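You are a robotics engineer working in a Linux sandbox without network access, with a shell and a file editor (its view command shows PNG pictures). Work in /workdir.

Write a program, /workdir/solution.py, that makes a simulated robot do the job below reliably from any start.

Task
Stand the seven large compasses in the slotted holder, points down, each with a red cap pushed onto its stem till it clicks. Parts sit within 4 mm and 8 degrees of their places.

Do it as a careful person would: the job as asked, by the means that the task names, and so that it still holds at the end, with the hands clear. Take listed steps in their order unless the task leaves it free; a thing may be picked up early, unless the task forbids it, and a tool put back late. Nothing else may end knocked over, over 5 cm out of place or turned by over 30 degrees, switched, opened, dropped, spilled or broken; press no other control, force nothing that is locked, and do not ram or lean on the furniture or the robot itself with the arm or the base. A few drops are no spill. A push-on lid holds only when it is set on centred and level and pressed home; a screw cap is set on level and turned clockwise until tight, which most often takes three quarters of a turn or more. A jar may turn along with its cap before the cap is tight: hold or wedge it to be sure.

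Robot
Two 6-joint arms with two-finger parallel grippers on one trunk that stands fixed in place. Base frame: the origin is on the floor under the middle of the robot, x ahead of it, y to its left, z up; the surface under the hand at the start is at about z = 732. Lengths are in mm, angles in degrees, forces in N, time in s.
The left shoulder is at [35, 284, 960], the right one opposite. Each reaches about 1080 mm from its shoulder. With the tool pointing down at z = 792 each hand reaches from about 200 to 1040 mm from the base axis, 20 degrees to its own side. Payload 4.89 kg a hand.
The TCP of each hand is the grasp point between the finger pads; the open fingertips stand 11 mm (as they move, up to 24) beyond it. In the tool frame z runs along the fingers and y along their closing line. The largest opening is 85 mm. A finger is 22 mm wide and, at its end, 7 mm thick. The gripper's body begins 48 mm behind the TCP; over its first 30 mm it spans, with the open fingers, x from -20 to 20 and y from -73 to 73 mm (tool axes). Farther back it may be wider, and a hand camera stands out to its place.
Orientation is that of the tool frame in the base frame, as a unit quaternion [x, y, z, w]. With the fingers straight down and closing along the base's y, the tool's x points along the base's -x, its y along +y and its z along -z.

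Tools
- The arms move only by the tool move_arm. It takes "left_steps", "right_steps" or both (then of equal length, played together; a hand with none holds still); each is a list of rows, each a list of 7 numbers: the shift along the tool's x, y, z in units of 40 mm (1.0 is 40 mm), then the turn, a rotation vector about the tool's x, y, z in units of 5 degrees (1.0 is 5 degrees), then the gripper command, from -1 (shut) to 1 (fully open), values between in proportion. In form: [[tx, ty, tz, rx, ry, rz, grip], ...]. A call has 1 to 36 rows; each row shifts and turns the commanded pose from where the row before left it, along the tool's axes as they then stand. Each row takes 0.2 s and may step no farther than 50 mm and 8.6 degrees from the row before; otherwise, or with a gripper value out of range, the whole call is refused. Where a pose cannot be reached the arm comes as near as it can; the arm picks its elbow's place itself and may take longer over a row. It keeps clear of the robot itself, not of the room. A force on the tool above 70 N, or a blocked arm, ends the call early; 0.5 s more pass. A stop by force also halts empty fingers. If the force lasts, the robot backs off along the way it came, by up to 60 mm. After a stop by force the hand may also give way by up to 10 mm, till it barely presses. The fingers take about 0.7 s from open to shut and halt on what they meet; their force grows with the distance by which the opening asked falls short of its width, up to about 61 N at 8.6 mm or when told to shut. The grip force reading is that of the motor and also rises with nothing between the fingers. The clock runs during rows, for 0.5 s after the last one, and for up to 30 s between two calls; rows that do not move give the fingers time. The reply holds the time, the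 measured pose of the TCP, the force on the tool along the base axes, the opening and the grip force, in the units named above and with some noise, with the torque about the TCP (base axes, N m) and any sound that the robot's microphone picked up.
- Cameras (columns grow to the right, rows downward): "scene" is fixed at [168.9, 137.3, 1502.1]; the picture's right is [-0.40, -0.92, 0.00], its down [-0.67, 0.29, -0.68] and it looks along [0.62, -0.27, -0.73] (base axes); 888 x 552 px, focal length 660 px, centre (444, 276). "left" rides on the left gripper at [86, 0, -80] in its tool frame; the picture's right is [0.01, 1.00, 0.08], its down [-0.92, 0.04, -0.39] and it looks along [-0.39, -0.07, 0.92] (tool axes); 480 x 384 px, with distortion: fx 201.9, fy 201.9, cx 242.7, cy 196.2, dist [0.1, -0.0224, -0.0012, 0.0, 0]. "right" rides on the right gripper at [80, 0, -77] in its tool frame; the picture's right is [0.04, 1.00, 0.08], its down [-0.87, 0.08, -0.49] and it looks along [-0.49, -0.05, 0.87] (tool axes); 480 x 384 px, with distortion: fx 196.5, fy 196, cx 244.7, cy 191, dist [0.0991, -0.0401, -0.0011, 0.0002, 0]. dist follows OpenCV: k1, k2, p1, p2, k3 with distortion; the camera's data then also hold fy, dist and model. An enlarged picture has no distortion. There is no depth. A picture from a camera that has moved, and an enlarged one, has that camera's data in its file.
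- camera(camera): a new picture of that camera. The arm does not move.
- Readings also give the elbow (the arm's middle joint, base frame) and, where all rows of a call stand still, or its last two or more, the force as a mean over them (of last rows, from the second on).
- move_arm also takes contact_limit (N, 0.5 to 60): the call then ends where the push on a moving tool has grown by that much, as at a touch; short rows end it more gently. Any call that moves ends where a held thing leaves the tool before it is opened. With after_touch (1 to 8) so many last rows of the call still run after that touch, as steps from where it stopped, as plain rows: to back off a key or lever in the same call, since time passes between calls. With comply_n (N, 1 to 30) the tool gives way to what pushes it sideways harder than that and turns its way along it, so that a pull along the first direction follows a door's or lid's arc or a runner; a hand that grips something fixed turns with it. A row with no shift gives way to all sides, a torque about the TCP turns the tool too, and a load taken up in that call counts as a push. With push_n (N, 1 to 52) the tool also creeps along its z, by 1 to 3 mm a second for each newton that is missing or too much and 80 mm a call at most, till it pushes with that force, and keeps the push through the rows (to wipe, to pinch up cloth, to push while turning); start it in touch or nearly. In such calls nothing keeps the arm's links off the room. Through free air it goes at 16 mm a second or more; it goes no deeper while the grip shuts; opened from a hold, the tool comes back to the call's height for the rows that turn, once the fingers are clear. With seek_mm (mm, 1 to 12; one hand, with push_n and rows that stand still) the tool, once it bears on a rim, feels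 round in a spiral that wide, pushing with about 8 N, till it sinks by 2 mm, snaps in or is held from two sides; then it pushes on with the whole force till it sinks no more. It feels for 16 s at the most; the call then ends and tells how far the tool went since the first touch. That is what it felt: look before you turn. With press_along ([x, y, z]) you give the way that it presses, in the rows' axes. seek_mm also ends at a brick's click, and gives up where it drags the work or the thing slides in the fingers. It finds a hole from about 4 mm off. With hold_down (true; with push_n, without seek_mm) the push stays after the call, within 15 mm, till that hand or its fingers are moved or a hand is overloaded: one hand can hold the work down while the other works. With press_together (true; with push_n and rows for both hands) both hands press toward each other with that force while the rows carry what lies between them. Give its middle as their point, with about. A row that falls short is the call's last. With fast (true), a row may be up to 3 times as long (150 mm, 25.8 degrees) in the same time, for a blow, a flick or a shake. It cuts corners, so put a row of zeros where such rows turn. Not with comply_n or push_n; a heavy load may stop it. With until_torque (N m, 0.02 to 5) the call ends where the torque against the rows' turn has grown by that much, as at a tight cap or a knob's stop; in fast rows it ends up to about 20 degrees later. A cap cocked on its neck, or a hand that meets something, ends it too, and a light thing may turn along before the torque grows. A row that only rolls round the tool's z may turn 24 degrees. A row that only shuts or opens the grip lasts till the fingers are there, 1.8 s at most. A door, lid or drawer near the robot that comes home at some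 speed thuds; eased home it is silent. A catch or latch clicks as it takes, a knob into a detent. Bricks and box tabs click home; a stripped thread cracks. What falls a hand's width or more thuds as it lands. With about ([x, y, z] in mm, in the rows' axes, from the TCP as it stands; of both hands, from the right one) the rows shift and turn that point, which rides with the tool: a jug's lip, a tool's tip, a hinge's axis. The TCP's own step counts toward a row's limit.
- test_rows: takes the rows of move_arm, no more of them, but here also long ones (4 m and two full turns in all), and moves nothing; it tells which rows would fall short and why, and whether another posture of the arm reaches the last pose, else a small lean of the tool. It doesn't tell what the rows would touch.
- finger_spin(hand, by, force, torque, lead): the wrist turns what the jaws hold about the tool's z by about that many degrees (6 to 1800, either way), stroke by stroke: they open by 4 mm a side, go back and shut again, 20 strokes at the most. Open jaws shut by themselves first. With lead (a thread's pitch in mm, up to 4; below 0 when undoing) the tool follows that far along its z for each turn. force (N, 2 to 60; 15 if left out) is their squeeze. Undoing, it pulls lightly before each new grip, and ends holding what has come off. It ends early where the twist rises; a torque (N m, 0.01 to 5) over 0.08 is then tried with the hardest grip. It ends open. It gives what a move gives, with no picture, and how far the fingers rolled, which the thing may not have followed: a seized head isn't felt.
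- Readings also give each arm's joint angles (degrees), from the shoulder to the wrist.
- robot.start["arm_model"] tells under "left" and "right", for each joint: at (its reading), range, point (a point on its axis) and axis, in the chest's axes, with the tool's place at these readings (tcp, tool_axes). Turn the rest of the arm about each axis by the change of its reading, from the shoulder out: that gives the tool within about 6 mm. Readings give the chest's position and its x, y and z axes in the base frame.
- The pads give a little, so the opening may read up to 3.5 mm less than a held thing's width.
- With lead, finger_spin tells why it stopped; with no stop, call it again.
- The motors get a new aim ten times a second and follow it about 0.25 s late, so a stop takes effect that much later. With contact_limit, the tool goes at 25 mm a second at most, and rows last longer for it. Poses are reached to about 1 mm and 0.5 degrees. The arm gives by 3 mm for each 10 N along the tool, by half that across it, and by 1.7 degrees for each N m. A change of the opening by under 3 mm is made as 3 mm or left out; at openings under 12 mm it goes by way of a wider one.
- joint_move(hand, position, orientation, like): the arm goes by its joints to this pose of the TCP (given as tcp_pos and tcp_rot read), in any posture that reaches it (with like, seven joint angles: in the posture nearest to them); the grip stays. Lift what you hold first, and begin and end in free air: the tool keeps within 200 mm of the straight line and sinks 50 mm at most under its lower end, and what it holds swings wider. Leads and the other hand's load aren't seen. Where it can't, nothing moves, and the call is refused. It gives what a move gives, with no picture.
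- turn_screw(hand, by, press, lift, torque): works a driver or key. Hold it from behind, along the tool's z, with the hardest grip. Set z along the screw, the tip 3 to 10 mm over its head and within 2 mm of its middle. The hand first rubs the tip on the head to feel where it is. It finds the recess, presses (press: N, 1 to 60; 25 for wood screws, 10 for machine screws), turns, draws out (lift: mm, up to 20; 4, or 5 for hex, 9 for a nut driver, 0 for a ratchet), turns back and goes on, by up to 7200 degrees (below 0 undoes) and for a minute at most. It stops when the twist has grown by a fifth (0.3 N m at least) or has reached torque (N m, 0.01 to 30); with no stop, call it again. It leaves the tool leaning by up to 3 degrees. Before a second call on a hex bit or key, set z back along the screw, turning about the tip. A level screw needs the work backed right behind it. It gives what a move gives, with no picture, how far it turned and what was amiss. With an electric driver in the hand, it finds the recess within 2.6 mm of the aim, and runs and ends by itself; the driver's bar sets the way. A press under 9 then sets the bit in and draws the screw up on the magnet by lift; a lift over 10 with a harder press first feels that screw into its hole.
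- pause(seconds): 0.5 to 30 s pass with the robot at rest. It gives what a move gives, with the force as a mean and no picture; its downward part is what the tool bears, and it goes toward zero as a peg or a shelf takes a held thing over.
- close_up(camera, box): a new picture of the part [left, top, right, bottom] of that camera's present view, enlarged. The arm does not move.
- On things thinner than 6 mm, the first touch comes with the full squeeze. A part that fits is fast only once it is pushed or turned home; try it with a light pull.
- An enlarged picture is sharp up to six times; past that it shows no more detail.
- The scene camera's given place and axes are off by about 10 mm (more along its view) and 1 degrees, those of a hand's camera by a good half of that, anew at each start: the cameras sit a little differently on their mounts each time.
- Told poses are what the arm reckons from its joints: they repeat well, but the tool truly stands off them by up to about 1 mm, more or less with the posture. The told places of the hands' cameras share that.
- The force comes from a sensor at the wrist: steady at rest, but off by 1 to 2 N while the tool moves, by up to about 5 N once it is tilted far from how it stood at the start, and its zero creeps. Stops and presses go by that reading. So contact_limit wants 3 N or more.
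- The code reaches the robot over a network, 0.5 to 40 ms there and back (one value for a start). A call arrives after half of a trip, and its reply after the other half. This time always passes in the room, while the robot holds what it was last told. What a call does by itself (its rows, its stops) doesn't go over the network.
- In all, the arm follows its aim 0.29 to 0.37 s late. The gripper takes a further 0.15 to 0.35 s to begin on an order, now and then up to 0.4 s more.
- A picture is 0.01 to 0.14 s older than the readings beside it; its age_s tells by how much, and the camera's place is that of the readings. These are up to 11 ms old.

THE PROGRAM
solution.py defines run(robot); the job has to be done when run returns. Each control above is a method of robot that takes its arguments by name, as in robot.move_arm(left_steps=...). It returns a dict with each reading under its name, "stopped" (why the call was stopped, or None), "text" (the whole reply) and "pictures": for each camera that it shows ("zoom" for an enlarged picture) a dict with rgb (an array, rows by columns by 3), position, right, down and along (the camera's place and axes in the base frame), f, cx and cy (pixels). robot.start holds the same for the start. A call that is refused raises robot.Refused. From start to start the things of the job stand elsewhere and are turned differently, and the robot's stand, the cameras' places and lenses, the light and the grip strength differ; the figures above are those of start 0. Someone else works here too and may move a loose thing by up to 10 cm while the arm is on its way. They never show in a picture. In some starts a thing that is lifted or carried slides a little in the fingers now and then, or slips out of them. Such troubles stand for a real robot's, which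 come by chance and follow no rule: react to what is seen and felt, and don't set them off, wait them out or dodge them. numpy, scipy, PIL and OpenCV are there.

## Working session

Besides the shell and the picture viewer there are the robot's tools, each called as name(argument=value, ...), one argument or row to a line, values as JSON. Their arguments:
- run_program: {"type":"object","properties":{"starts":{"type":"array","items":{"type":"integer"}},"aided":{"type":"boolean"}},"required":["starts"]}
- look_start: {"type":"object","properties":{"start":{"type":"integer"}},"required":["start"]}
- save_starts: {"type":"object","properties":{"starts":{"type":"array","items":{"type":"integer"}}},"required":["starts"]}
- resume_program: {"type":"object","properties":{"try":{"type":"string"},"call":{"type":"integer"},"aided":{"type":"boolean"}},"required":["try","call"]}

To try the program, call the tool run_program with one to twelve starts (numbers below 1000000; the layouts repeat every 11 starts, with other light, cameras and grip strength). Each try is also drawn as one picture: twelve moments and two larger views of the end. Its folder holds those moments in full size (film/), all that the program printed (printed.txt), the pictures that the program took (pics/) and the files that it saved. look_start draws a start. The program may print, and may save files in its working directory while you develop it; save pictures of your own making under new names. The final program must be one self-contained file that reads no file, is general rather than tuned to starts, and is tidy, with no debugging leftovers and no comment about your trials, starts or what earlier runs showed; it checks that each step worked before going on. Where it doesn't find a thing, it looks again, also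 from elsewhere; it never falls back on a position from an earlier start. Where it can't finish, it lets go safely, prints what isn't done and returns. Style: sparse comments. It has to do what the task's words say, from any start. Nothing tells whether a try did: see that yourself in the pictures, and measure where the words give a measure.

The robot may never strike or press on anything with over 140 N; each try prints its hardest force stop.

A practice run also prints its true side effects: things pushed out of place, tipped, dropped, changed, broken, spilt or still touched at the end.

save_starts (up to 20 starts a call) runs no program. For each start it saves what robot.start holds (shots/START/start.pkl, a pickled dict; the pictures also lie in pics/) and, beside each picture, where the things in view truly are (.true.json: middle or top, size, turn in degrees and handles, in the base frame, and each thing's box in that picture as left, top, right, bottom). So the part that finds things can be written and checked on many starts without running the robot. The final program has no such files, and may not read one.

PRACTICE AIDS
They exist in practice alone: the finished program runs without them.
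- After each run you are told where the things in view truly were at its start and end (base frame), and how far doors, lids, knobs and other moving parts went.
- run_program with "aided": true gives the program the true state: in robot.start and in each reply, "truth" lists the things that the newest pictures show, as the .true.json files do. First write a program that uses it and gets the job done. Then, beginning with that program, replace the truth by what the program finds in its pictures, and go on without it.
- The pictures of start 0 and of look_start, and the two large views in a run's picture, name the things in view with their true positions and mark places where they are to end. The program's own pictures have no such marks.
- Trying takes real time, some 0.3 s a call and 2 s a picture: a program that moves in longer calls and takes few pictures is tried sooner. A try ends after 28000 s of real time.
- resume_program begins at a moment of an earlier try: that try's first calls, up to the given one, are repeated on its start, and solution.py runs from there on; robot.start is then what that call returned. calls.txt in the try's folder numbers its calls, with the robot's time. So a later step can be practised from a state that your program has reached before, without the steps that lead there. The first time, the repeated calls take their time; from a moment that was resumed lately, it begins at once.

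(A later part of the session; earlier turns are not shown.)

```bash
cd /workdir/runs/008_start0; cut -c1-230 log.txt | head -90
```

```text
c24 p24 40s cal 731.99 14 0.28 [[0.55 6.90 -11.03 -0.29 0.17 0.02] [-6.66 1.93 -6.31 0.48 0.13 -0.71] [0.46 -2.54 5.64 0.18 -0.62 0.05]]
c30 p30 50s holder fit [0.99 0.99 1.00 1.00] [[-0.71 0.01 0.33] [-0.60 0.14 0.63] [0.37 -0.26 -0.42] [0.96 0.12 -0.53]]
c30 p30 50s holder [730.12 -282.27 838.03] [1.00 0.02 -0.00] 106.04
c33 p33 54s   settle compass [981.89 -121.74 749.28] [-0.10 -0.99 0.01] [0.84 0.91]
c37 p37 60s   settle compass [849.48 -130.25 750.18] [-0.03 -1.00 0.01] [0.84 0.86 0.95]
c39 p39 60s   settle compass [938.41 -139.99 749.81] [-0.12 -0.99 0.01] [0.93 0.94]
c42 p42 60s   settle compass [723.59 -126.39 749.99] [-0.05 -1.00 0.00] [0.97 0.89 0.96]
c44 p44 60s   settle compass [900.68 -137.30 749.90] [0.16 -0.99 0.01] [0.86 0.93]
c47 p47 60s   settle compass [803.84 -125.15 750.45] [-0.18 -0.98 0.01] [0.88 0.96 0.89]
c50 p50 60s   settle compass [762.95 -113.01 750.22] [-0.13 -0.99 0.00] [0.89 0.92 0.91]
c81 p81 65s stock compass [[986.00 -82.00 749.00] [851.00 -90.00 750.00] [943.00 -100.00 750.00] [726.00 -86.00 750.00] [894.00 -98.00 750.00] [811.00 -86.00 750.00] [768.00 -73.00 750.00]]
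c84 p84 65s   settle cap [777.01 -215.91 736.01] [0.27 0.96 -0.00] [0.89 0.71 0.80]
c86 p86 65s   settle cap [660.57 -26.87 736.06] [-0.87 0.49 0.00] [0.72 0.95]
c88 p88 65s   settle cap [575.72 -222.92 736.22] [-0.36 0.93 0.00] [0.80 0.85]
c90 p90 65s   settle cap [450.36 -103.22 735.52] [-0.12 0.99 0.00] [0.78 0.83]
c93 p93 100s   settle cap [432.23 -281.74 736.73] [-0.05 1.00 0.00] [0.78 0.89]
c95 p95 100s   settle cap [514.84 -122.24 741.53] [0.63 0.78 -0.00] [0.95 0.91]
c97 p97 100s   settle cap [755.11 -253.88 742.11] [0.72 0.69 0.00] [0.84 0.98]
c101 p101 105s   settle cap [984.05 269.79 735.82] [0.00 1.00 -0.00] [0.07 0.00 0.00]
c101 p101 105s   settle cap [990.34 266.16 738.92] [0.84 0.28 0.46] [0.35 0.00 0.00]
c103 p103 105s   settle cap [999.20 293.16 740.01] [0.26 0.97 -0.00] [0.00 0.00]
c103 p103 105s   settle cap [992.06 291.03 737.64] [0.88 -0.23 0.42] [0.00 0.00]
c105 p105 105s   settle cap [975.68 261.99 736.67] [0.97 0.25 0.00] [0.33 0.00]
c105 p105 105s   settle cap [968.87 259.98 734.83] [0.86 0.28 0.42] [0.35 0.00]
c107 p107 105s   settle cap [1008.80 302.49 740.28] [0.26 0.97 0.00] [0.00 0.00]
c107 p107 105s   settle cap [1008.83 302.50 740.29] [0.88 -0.23 0.42] [0.00 0.00]
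c109 p109 105s   settle cap [1001.10 268.83 737.90] [0.97 0.25 0.00] [0.32 0.00]
c109 p109 105s   settle cap [999.92 268.55 738.03] [0.84 0.28 0.47] [0.35 0.00]
c111 p111 105s   settle cap [987.85 293.49 740.19] [0.50 0.87 0.00] [0.00 0.00]
c111 p111 105s   settle cap [987.88 293.50 740.20] [0.50 -0.29 0.82] [0.00 0.00]
c113 p113 105s   settle cap [969.25 260.50 738.18] [0.97 0.25 0.00] [0.33 0.00]
c113 p113 105s   settle cap [964.92 259.25 737.12] [0.86 0.28 0.42] [0.35 0.00]
c115 p115 105s   settle cap [973.38 268.33 736.59] [0.30 0.95 -0.00] [0.06 0.00]
c115 p115 105s   settle cap [973.46 268.14 736.95] [-0.09 0.89 0.45] [0.06 0.00]
c119 p119 105s   settle cap [966.89 284.48 746.13] [0.26 0.97 0.00] [0.00 0.00]
c119 p119 105s   settle cap [966.92 284.49 746.14] [0.50 -0.29 0.82] [0.00 0.00]
c121 p121 105s   settle cap [975.86 296.50 740.15] [0.50 0.87 0.00] [0.00 0.00]
c121 p121 105s   settle cap [975.90 296.51 740.16] [0.50 -0.29 0.82] [0.00 0.00]
c123 p123 105s   settle cap [996.13 332.23 740.06] [0.50 0.87 0.00] [0.00 0.00]
c123 p123 105s   settle cap [996.17 332.24 740.07] [0.88 -0.23 0.42] [0.00 0.00]
c125 p125 105s   settle cap [950.51 266.60 752.04] [0.50 0.87 0.00] [0.00 0.00]
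c125 p125 105s   settle cap [951.98 271.42 752.70] [0.88 -0.23 0.42] [0.00 0.00]
c125 p125 105s stock cap [[777.00 -216.00 736.00] [661.00 -27.00 736.00] [576.00 -223.00 736.00] [450.00 -103.00 736.00] [432.00 -282.00 737.00] [515.00 -122.00 742.00] [755.00 -254.00 742.00]]
c125 p125 105s PLAN [943.34 -100.29 749.58] right [28 0 None] 2.39 2.06 slot 2
c126 p126 115s watcher True [151.70 263.20 98.14] 5.09 2
c132 p132 130s   settle compass [939.08 -140.33 749.95] [-0.11 -0.99 -0.00] [0.90 0.76]
c134 p134 135s take compass right [28 0 None] 15 depth 8.00 7.74 False [0.60 -1.50 0.60]
c135 p135 136s   width 4.70 [0.60 -1.70 0.60]
c137 p137 138s   glance [0.82] [0.99] [-0.31 -1.04 -1.15 1.67 0.16 -1.49]
c140 p140 144s   sight [s0.05 r0.7] [0.77 0.90] [0.90 0.95] [0.84 1.68 -1.21 -1.04 -0.43 1.29] [[-0.45 -0.08 0.30] [0.60 0.59 0.07]]
c140 p140 144s   off [2.08 -0.21] [0.69 2.51 -0.32 -1.08 -0.54 1.20]
c143 p143 145s   sight [s0.05 r0.7] [0.79 0.88] [0.87 0.95] [0.04 0.17 0.13 -0.14 -0.03 -0.35] [[-0.44 -0.05 0.32] [0.74 1.14 -0.22]]
c143 p143 145s   off [-0.16 -1.02] [0.28 -0.31 -0.86 -0.28 0.17 -0.14]
c145 p145 152s   entry -25.18 False [-2.50 2.20 1.60]
c146 p146 157s   down 1.42 True [-2.50 2.50 2.50]
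c150 p150 160s   stands [-0.91 1.77 1.49 -1.88 -0.11 2.48] [0.63 0.97]
c150 p150 160s PLAN [894.34 -97.81 749.66] right [28 0 None] 2.38 2.25 slot 3
c151 p151 167s watcher True [177.44 308.16 222.65] 5.87 2
c156 p156 173s   settle compass [901.59 -137.40 749.33] [0.16 -0.99 0.01] [0.84 0.82 0.99]
c158 p158 178s take compass right [28 0 None] 15 depth 8.00 7.74 False [1.20 -1.90 0.80]
c159 p159 180s   width 4.70 [1.20 -1.90 0.50]
c161 p161 181s   glance [0.87] [0.99] [-0.38 -0.98 -0.22 3.64 0.26 2.35]
c165 p165 187s   sight [s0.05 l0.05 r0.7] [0.78 0.89 0.91] [0.87 0.95 0.95] [1.43 1.42 -1.07 -0.11 0.19 1.54] [[-0.30 -0.06 0.27] [0.63 -0.42 0.05] [1.29 0.66 -0.70]]
c165 p165 187s   off [0.59 1.26] [0.53 2.02 -1.12 -0.30 -0.02 1.57]
c169 p169 188s   sight [s0.05 l0.05 r0.7] [0.78 0.91 0.89] [0.84 0.95 0.94] [-0.01 0.12 0.26 -0.05 -0.05 -0.63] [[-0.29 -0.06 0.26] [0.69 -0.44 0.03] [1.46 0.72 -0.79]]
c169 p169 188s   off [-0.32 -0.29] [-0.17 0.49 0.03 -0.31 0.06 -0.74]
c171 p171 195s   entry -24.93 False [-2.50 2.90 1.30]
c172 p172 200s   down 0.98 True [-2.50 2.60 2.40]
c177 p177 203s   stands [-0.79 0.31 1.21 -0.14 -0.09 2.17] [0.54 0.97 0.93]
c177 p177 203s PLAN [850.78 -90.27 749.92] right [28 9 None] 3.49 0.60 slot 1
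c179 p179 215s watcher True [251.84 251.39 221.91] 5.34 2
c185 p185 227s   settle compass [849.90 -130.39 749.77] [-0.03 -1.00 0.01] [0.84 0.98 0.87]
c187 p187 232s take compass right [28 9 None] 15 depth 8.00 7.32 False [1.40 -2.00 0.50]
c188 p188 234s   width 4.70 [1.50 -2.00 0.60]
c190 p190 235s   glance [0.90] [0.95] [0.00 -0.54 -0.02 2.57 0.88 -0.38]
c193 p193 241s   sight [s0.05 r0.7] [0.80 0.90] [0.86 0.96] [0.94 2.13 -0.03 -0.38 0.45 0.36] [[-0.47 -0.10 0.29] [1.02 1.11 -0.03]]
c193 p193 241s   off [-1.27 0.89] [-0.36 1.36 -0.80 -0.18 0.36 0.50]
c196 p196 242s   sight [s0.05 r0.7] [0.80 0.88] [0.85 0.95] [0.21 -0.09 -0.06 0.07 0.05 0.28] [[-0.48 -0.12 0.29] [0.97 1.09 0.10]]
c196 p196 242s   off [0.97 0.10] [0.27 -0.13 0.07 0.09 -0.28 0.14]
c198 p198 249s   entry -24.03 False [-2.30 2.50 1.60]
c199 p199 254s   down 1.59 True [-1.90 2.50 1.70]
c203 p203 257s   stands [-0.72 0.06 1.30 -0.05 0.20 3.65] [0.70 0.93]
c203 p203 257s PLAN [811.17 -85.82 750.25] right [28 9 None] 3.46 0.34 slot 0
c204 p204 264s watcher True [251.79 251.16 222.20] 5.44 2
c209 p209 270s   settle compass [804.46 -125.49 750.19] [-0.18 -0.98 0.01] [0.86 1.00 0.99]
c211 p211 275s take compass right [28 9 None] 15 depth 8.00 6.25 False [1.40 -2.00 0.50]
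c212 p212 276s   width 4.70 [1.60 -1.90 0.40]
c214 p214 278s   glance [0.90] [0.97] [-0.00 -0.05 -1.31 2.43 -0.02 -0.15]
c218 p218 285s   sight [s0.05 l0.05 r0.7] [0.79 0.83 0.91] [0.88 0.92 0.94] [2.11 1.23 -2.10 0.11 -0.15 1.87] [[-0.49 -0.25 -0.03] [0.44 -0.18 -0.22] [1.56 0.83 -0.70]]
c218 p218 285s   off [2.39 1.09] [2.30 0.09 -2.25 0.40 -0.05 1.94]
```

```bash
cd /workdir && ls && wc -l src/*.py dev/*.py && cat src/a_base.py src/b_view.py
```

```text
dev
pics
runs
shots
solution.py
src
start0
  174 src/a_base.py
  266 src/b_view.py
  234 src/c1_fit.py
  128 src/c2_room.py
  132 src/d_arm.py
  234 src/e_plan.py
  382 src/f_job.py
   52 dev/exp1.py
   11 dev/exp2.py
   10 dev/exp3.py
   61 dev/expbase.py
   36 dev/lib.py
   23 dev/log.py
   14 dev/mont.py
 1757 total
"""Stand seven compasses in the slotted holder and push a red cap onto each stem."""
import copy
import dataclasses
import functools
import itertools

import cv2
import numpy as np
from scipy import ndimage
from scipy.optimize import least_squares
from scipy.spatial.distance import cdist
from scipy.spatial.transform import Rotation

EX, EY, UP = np.eye(3)
COUNT = 7
OPEN = 85.0
TABLE_GUESS = 732.0
WORK_X, WORK_Y = (230, 1230), (-660, 660)
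LEVEL = {"red": 5.0, "blue": 20.0}
PITCH, HOLDER_HEIGHT = 45.0, 106.5
STEM_RADIUS, HEAD_LENGTH, COMPASS_LENGTH = 2.25, 61.0, 155.0
CAP_RADIUS, CAP_LENGTH = 4.5, 21.0
BOARD_HEIGHT, PEG_HEIGHT, LITTER_HEIGHT, UNSEEN_HEIGHT = 6.0, 11.0, 28.0, 300.0
# Where a hand's camera goes for an overview, on its own side: place, point looked at, turn of the picture.
TOUR = (((500, 200, 460), (680, 100), 0), ((750, 150, 450), (850, 50), 0), ((820, 300, 430), (750, 50), -100),
        ((380, 20, 430), (750, 100), 20))
TRAVEL_GAP = 18.0
JOINT_REACH = np.array([15, 14, 9, 5, 4.5, 2.5])  # mm that the hand moves for a degree of each joint


# ---------------------------------------------------------------- geometry

def norm(v):
    return np.linalg.norm(v, axis=-1)


def unit(v):
    v = np.asarray(v, float)
    return v / np.maximum(norm(v), 1e-12)[..., None]


def flat(v):
    return np.asarray(v, float) * [1, 1, 0]


def heading(degrees, rise=0.0):
    a, e = np.radians([degrees, rise])
    return np.array([np.cos(a) * np.cos(e), np.sin(a) * np.cos(e), np.sin(e)])


def angle(a, b):
    return np.degrees(np.arccos(np.clip(np.sum(unit(a) * unit(b), -1), -1, 1)))


def pose(R=np.eye(3), p=(0, 0, 0)):
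    T = np.eye(4)
    T[:3, :3], T[:3, 3] = R, p
    return T


def frame(p, z, x):
    """The pose at p with that z axis and its x axis as near to x as it can be."""
    z = unit(z)
    x = unit(x - z * (z @ x))
    return pose(np.column_stack([x, np.cross(z, x), z]), p)


def inv(T):
    return pose(T[:3, :3].T, -T[:3, :3].T @ T[:3, 3])


def apply(T, points):
    return np.asarray(points, float) @ T[:3, :3].T + T[:3, 3]


def turn(axis, degrees):
    return pose(cv2.Rodrigues(np.radians(degrees) * np.asarray(axis, float))[0])


def twist(v):
    """The pose of a shift v[:3] (mm) and a rotation vector v[3:6] (degrees)."""
    return pose(cv2.Rodrigues(np.radians(np.asarray(v[3:6], float)))[0], v[:3])


def untwist(T):
    return np.r_[T[:3, 3], Rotation.from_matrix(T[:3, :3]).as_rotvec(degrees=True)]


def moved(T, shift):
    return pose(T[:3, :3], T[:3, 3] + shift)


def straight(A, B, mm, degrees):
    """Poses on the straight way from A (left out) to B."""
    v = untwist(inv(A) @ B)
    n = max(1, int(np.ceil(max(norm(v[:3]) / mm, norm(v[3:]) / degrees))))
    return [A @ twist(v * (i + 1) / n) for i in range(n)]


# ---------------------------------------------------------------- kinematics

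class Chain:
    """Closed-form kinematics of one arm; the left one is the right one's mirror image."""

    def __init__(self, model, chest):
        p, axes = np.array(model["point"]), np.array(model["axis"])
        self.base = p[0] + chest
        self.mirror = np.array([1, np.sign(axes[0][2]), 1])
        self.shoulder = norm(p[1] - p[0])
        self.upper = norm(np.cross(p[3] - p[1], axes[1]))
        self.fore = norm(np.cross(p[4] - p[3], axes[1]))
        self.side = abs((p[5] - p[0]) @ axes[1])
        self.link = abs((p[6] - p[5]) @ axes[5])
        self.tool = abs((model["tcp"] - p[5]) @ axes[6])
        self.limits = np.delete(np.array(model["range"]), 2, 0) + [6, -6]
        self.limits[2, 0] = 14
        self.limits[4] = 18, 158

    def _parts(self, q):
        q = np.radians(q)
        r = np.array([np.cos(q[0]), np.sin(q[0]), 0])
        n = np.array([-r[1], r[0], 0])
        elbow = self.upper * (UP * np.cos(q[1]) + r * np.sin(q[1]))
        wrist = elbow + self.fore * (UP * np.cos(q[1] + q[2]) + r * np.sin(q[1] + q[2]))
        phi = q[1] + q[2] - q[3]
        w = r * np.cos(phi) - UP * np.sin(phi)
        t = -UP * np.cos(phi) - r * np.sin(phi)
        z = t * np.sin(q[4]) + n * np.cos(q[4])
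        y = n * np.sin(q[4]) - t * np.cos(q[4])
        return n, elbow, wrist, w, y * np.sin(q[5]) - w * np.cos(q[5]), z

    def forward(self, q):
        n, _, wrist, w, x, z = self._parts(q)
        p = wrist + self.side * n + self.link * w + self.tool * z
        return frame(self.base + p * self.mirror, z * self.mirror, x * self.mirror)

    def solve(self, T):
        """Joint angles for the tool pose T with elbow and wrist bent as at the start, or None."""
        x, z = T[:3, 0] * self.mirror, T[:3, 2] * self.mirror
        centre = (T[:3, 3] - self.base) * self.mirror - self.tool * z
        reach = np.hypot(centre[0], centre[1])
        if reach < 2 * self.side:
            return None
        pan = np.arctan2(centre[1], centre[0]) - np.arcsin(self.side / reach)
        r = np.array([np.cos(pan), np.sin(pan), 0])
        n = np.array([-r[1], r[0], 0])
        bend = np.arccos(min(1.0, max(-1.0, n @ z)))
        phi = np.arctan2(-z @ r, -z[2])
        w = r * np.cos(phi) - UP * np.sin(phi)
        wrist = centre - self.link * w
        a, b = wrist @ r, wrist[2]
        cosine = (a * a + b * b - self.upper ** 2 - self.fore ** 2) / (2 * self.upper * self.fore)
        if abs(cosine) >= 1:
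            return None
        elbow = np.arccos(cosine)
        lift = np.arctan2(a, b) - np.arctan2(self.fore * np.sin(elbow), self.upper + self.fore * cosine)
        y = n * np.sin(bend) + (UP * np.cos(phi) + r * np.sin(phi)) * np.cos(bend)
        q = np.degrees([pan, lift, elbow, lift + elbow - phi, bend, np.arctan2(x @ y, -x @ w)])
        return q if self.slack(q) >= 0 else None

    def slack(self, q):
        return min((q - self.limits[:, 0]).min(), (self.limits[:, 1] - q).min())

    def balls(self, q):
        """Spheres (x, y, z, radius) that cover the arm up to the gripper."""
        n, elbow, wrist, w, _, z = self._parts(q)
        second = wrist + self.side * n
        centre = second + self.link * w
        links = [(self.shoulder * n, elbow + self.shoulder * n, 62, 9),
                 (elbow + self.shoulder * n, elbow, 64, 3), (elbow + 7 * n, wrist + 7 * n, 48, 11),
                 (wrist - 15 * n, second, 47, 5), (second - 25 * w, centre, 47, 4),
                 (centre - 25 * z, centre + 90 * z, 45, 4)]
        return np.vstack([np.c_[self.base + np.linspace(a, b, k) * self.mirror, np.full(k, radius)]
                          for a, b, radius, k in links])


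# ---------------------------------------------------------------- pictures

class Camera:
    """What is learnt about a camera: the error of its told pose, and its colour cast."""

    def __init__(self, name):
        self.name, self.mount, self.white = name, np.eye(4), np.ones(3)


class View:
    def __init__(self, camera, picture):
        self.camera = camera
        self.shift, self.slack = np.zeros(3), 0.7
        self.screens = []
        self.rgb = np.asarray(picture["rgb"], np.uint8)
        self.size = np.array(self.rgb.shape[1::-1])
        u, _, vt = np.linalg.svd(np.column_stack([picture[k] for k in ("right", "down", "along")]))
        self.told = pose(u @ vt, picture["position"])
        self.f = np.array([picture["f"], picture.get("fy", picture["f"])], float)
        self.centre = np.array([picture["cx"], picture["cy"]]) - 0.5
        self.dist = np.array(picture.get("dist", np.zeros(5)), float)

    @property
    def pose(self):
        return moved(self.told @ self.camera.mount, self.shift)

    @property
    def eye(self):
        return self.pose[:3, 3]

    def project(self, points, T=None):
        p = apply(inv(self.pose if T is None else T), points)
        xy = p[..., :2] / np.maximum(p[..., 2:], 1e-3)
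        if self.dist.any():
            k1, k2, p1, p2, k3 = self.dist
            x, y = xy[..., 0], xy[..., 1]
            r2 = np.minimum(x * x + y * y, 3.0)
            gain = 1 + r2 * (k1 + r2 * (k2 + r2 * k3))
            xy = np.stack([x * gain + 2 * p1 * x * y + p2 * (r2 + 2 * x * x),
                           y * gain + p1 * (r2 + 2 * y * y) + 2 * p2 * x * y], -1)
        return xy * self.f + self.centre

    def rays(self, pixels):
        pixels = np.asarray(pixels, float)
        p = np.ones(pixels.shape[:-1] + (3,))
        p[..., :2] = (pixels - self.centre) / self.f
        for _ in range(12 if self.dist.any() else 0):
            p[..., :2] += 0.8 * (pixels - self.project(p, np.eye(4))) / self.f
        return unit(p @ self.pose[:3, :3].T)

    def on_level(self, pixels, z):
        d = self.rays(pixels)
        return self.eye + d * (z - self.eye[2]) / np.minimum(d[..., 2:], -1e-3)

    def sees(self, points, border=0):
        uv = self.project(points)
        return np.all((uv >= border) & (uv <= self.size - 1 - border), -1)

    def hidden(self, points):
        return np.any([np.zeros(len(points), bool)] + [screen(self.eye, points) for screen in self.screens], 0)

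    def scale(self, point):
        """Pixels per millimetre at that point."""
        return self.f[0] / np.maximum(apply(inv(self.pose), point)[..., 2], 1.0)

    def colour(self):
        return cv2.GaussianBlur((self.rgb / self.camera.white).astype(np.float32), (0, 0), 0.6)

    def tones(self):
        r, g, b = np.moveaxis(self.colour, -1, 0)
        total = r + g + b + 30
        return {"red": np.minimum(r - g, r - 2 * g + b) / total,
                "blue": np.minimum(b - r, 2.5 * (b - g)) / total,
                "wood": np.minimum(r - b, 3 * (g - b)) / total,
                "light": np.log(total)}

    def blobs(self, tone):
        """Patches of that tone, each as an array of its pixels."""
        image = self.tones[tone]
        low, high = {"red": (0.12, 0.2), "blue": (0.09, 0.14)}[tone]
        labels, _ = ndimage.label(image > low)
        found = []
        for i, box in enumerate(ndimage.find_objects(labels)):
            mask = labels[box] == i + 1
            if mask.sum() >= 6 and image[box][mask].max() > high:
                mask &= image[box] > 0.4 * np.percentile(image[box][mask], 85)
                rows, columns = np.nonzero(ndimage.binary_fill_holes(mask))
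                found.append(np.c_[columns + box[1].start, rows + box[0].start])
        return found

    def spots(self, tone, z):
        """Middles of the whole patches that have the size of a cap (red) or a compass head (blue) at height z."""
        least, most = {"red": (50, 330), "blue": (250, 1150)}[tone]
        found = []
        for pixels in self.blobs(tone):
            middle = pixels.mean(0)
            ray = self.rays([middle, middle + [1, 0], middle + [0, 1]])
            distance = norm(self.on_level(middle, z) - self.eye)
            area = len(pixels) * norm(np.cross(ray[1] - ray[0], ray[2] - ray[0])) * distance ** 2
            whole = pixels.min() > 0 and np.all(pixels.max(0) < self.size - 1)
            if whole and ray[0, 2] < -0.4 and least < area < most:
                found.append(middle)
        return np.reshape(found, (-1, 2))


def sample(image, pixels):
    pixels = np.asarray(pixels, np.float32)
    grid = pixels.reshape(len(pixels), -1, 2)
    values = cv2.remap(image, grid, None, cv2.INTER_LINEAR, borderMode=cv2.BORDER_REPLICATE)
    return values.reshape(pixels.shape[:-1] + image.shape[2:])


def level_grid(z, step):
    x, y = np.meshgrid(np.arange(*WORK_X, step), np.arange(*WORK_Y, step), indexing="ij")
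    return np.stack([x, y, np.full(x.shape, z)], -1)


def in_work_area(p):
    return WORK_X[0] < p[0] < WORK_X[1] and WORK_Y[0] < p[1] < WORK_Y[1]


def balance(camera, views, table):
    """Take the table's colour as grey."""
    grid = level_grid(table, 15).reshape(-1, 3)
    colours = np.vstack([sample(v.rgb, v.project(grid[v.sees(grid)])) for v in views if v.sees(grid).any()]) + 1.0
    colours = colours[colours.sum(1) > 0.7 * np.median(colours.sum(1))]
    camera.white = np.median(colours / colours.mean(1, keepdims=True), 0)


# ---------------------------------------------------------------- calibration

def match_spots(views, table, slack, gate):
    """Group the spots of all views into tracks: (tone, [(view, pixel, place on its level), ...])."""
    seen = []
    for view in views:
        spots = [(tone, uv, view.on_level(uv, table + z)) for tone, z in LEVEL.items()
                 for uv in view.spots(tone, table + z)]
        seen.append((view, [s for s in spots if in_work_area(s[2])]))
    tracks = []
    for view, spots in seen:
        pairs = []
        if spots and tracks:
            places = np.array([np.median([p for _, _, p in t], 0) for _, t in tracks])
            weight = np.array([min(len(t), 3) for _, t in tracks])
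            gaps = places[None] - np.array([s[2] for s in spots])[:, None]
            gaps[np.array([[s[0] != tone for tone, _ in tracks] for s in spots])] = 1e4
            shift = max([np.zeros(3), *gaps[norm(gaps) < slack]], key=lambda s: (
                weight * np.exp(-(norm(gaps - s) / gate) ** 2)).max(1).sum() - norm(s) / 40)
            spots = [(tone, uv, p + shift) for tone, uv, p in spots]
            d = norm(gaps - shift)
            pairs = [(i, j) for i, j in enumerate(d.argmin(1)) if d[i, j] < gate and d[:, j].argmin() == i]
        for i, (tone, uv, p) in enumerate(spots):
            if i in dict(pairs):
                tracks[dict(pairs)[i]][1].append((view, uv, p))
            else:
                tracks.append((tone, [(view, uv, p)]))
    return [t for t in tracks if len(t[1]) >= 3]


def adjust(tracks, table):
    """Bundle adjustment of the cameras' mounts and the tracked points; gives the points and their misfit (mm)."""
    views = list(dict.fromkeys(v for _, t in tracks for v, _, _ in t))
    cameras = list(dict.fromkeys(v.camera for v in views))
    points = np.array([np.median([v.on_level(uv, p[2]) for v, uv, p in t], 0) for _, t in tracks])
    noise = np.array([1.2 if tone == "blue" else 0.4 for tone, _ in tracks])
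    levels, data = points[:, 2].copy(), []
    for view in views:
        index, pixels = zip(*[(j, uv) for j, (_, t) in enumerate(tracks) for v, uv, _ in t if v is view])
        data.append((view, cameras.index(view.camera), np.array(index), view.rays(pixels) @ view.pose[:3, :3]))
    spread = np.array([np.repeat([6, 0.6], 3) * (2 if c.name == "scene" else 1) for c in cameras])

    def misses(x):
        mounts, p = x[:spread.size].reshape(-1, 6), x[spread.size:].reshape(-1, 3)
        return np.vstack([np.cross(apply(inv(v.told @ twist(mounts[c])), p[j]), rays) for v, c, j, rays in data])

    index = np.concatenate([d[2] for d in data])
    x = np.r_[np.ravel([untwist(c.mount) for c in cameras]), points.ravel()]
    for tolerance in (30, 8, 4, 2.5, 2.5):
        weight = 1 / noise[index] / np.hypot(1, norm(misses(x)) / noise[index] / tolerance) ** 2
        x = least_squares(lambda x: np.r_[(misses(x) * weight[:, None]).ravel(), x[:spread.size] / spread.ravel(),
                                          (x[spread.size + 2::3] - levels) / 40], x, method="lm", xtol=1e-4).x
    for camera, mount in zip(cameras, x[:spread.size].reshape(-1, 6)):
        camera.mount = twist(mount)
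    misfit = norm(misses(x))
    return x[spread.size:].reshape(-1, 3), np.array([np.median(misfit[index == j]) for j in range(len(tracks))])


def calibrate(views, table):
    """Set the cameras' mounts from the caps and heads that several views share; gives the table's height."""
    for slack, gate in ((40, 12), (15, 9), (0, 7)):
        tracks = match_spots(views, table, slack, gate)
        if len(tracks) < 4:
            return None, []
        points, misfit = adjust(tracks, table)
        under = points[:, 2] - [LEVEL[tone] for tone, _ in tracks]
        good = (misfit < 3) & (abs(under - table) < 30)
        if good.sum() < 4:
            return None, []
        table = np.median(under[good])
    return table, [t for t, ok in zip(tracks, good) if ok]


def slot_map(view, z):
    """How much each pixel looks like a small dark opening in wood."""
    size = int(max(5, 13 * view.f[0] / max(view.eye[2] - z, 100))) | 1
    disc = cv2.getStructuringElement(cv2.MORPH_ELLIPSE, (size, size))
    dark = cv2.morphologyEx(view.tones["light"], cv2.MORPH_BLACKHAT, disc)
    wood = cv2.blur((view.tones["wood"] > 0.07).astype(np.float32), (size, size))
    return np.minimum(dark, 0.5) * np.clip(4 * wood - 2.6, 0, 1)


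def find_holder(views, table):
    """Rough pose of the row of slots, and how clearly it shows."""
    best = (0, None)
    steps = np.arange(2 * COUNT - 1) / 2 - (COUNT - 1) / 2
    maps = [slot_map(v, table + HOLDER_HEIGHT) for v in views]

    def evidence(points):
        return sum(sample(m, v.project(points)) * v.sees(points) for v, m in zip(views, maps)) / len(views)

    for z in table + HOLDER_HEIGHT + np.array([0, -4, 4, -8, 8]):
        grid = level_grid(z, 3)
        image = cv2.GaussianBlur(evidence(grid), (0, 0), 1.5)
        peak = (image == ndimage.maximum_filter(image, 7)) & (image > 0.01)
        peaks = grid[peak][np.argsort(-image[peak])[:120]]
        i, j = np.nonzero(np.triu(abs(norm(peaks[:, None] - peaks) / (COUNT - 1) / PITCH - 1) < 0.06))
        for a, b in zip(peaks[i], peaks[j]):
            along = (b - a) / (COUNT - 1)
            line = (a + b) / 2 + steps[:, None] * along
            across = np.cross(UP, unit(along))
            e = evidence(line[:, None, None] + np.outer([0, -10, 10], across)[:, None] + np.outer([-6, 0, 6], unit(along))).mean(-1)
            score = np.sort(e[::2, 0] - e[::2, 1:].max(1))[:4].mean() - e[1::2, 0].mean()
            if score > best[0]:
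                best = (score, frame((a + b) / 2, UP, along))
    return best


def find_leaflet(views, holder):
    """A box round the leaflet, which leans back behind the holder."""
    foot = holder @ pose(p=[0, -42, -HOLDER_HEIGHT]) @ turn(EX, 35)
    return foot, (-450, -200, 0), (450, 0, 350)


def agreed_spots(views, tone, room):
    """Points just over the table at which most of the views that see them show that tone, the likeliest first."""
    heights, radius, step = ((5, 11, 19), 11, 3) if tone == "red" else ((7, 19, 32, 48), 22, 5)
    masks = [np.float32(v.tones[tone] > (0.13 if tone == "red" else 0.1)) for v in views]
    grid = np.array([level_grid(room.table + z, step) for z in heights])
    shape, grid = grid.shape[:-1], grid.reshape(-1, *grid.shape[2:])
    votes = np.array([sample(m, v.project(grid)) * v.sees(grid) for v, m in zip(views, masks)]).reshape(len(views), -1)
    grid = grid.reshape(-1, 3)
    likely = np.flatnonzero(votes.sum(0) > 1.3)
    shown = np.array([v.sees(grid[likely]) & ~v.hidden(grid[likely]) for v in views])
    agreement = np.zeros(len(grid))
    count = (votes[:, likely] * shown).sum(0)
    agreement[likely] = (count > 1.3) * count / (shown.sum(0) + 0.5)
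    agreement = ndimage.gaussian_filter(agreement.reshape(shape), (0, 0.25 * radius / step, 0.25 * radius / step)).ravel()
    spots = []
    for i in likely[np.argsort(-agreement[likely])]:
        if agreement[i] > 0.42 and all(norm(flat(grid[i] - s)) > radius for s in spots):
            spots.append(grid[i])
    return spots[:20]
```

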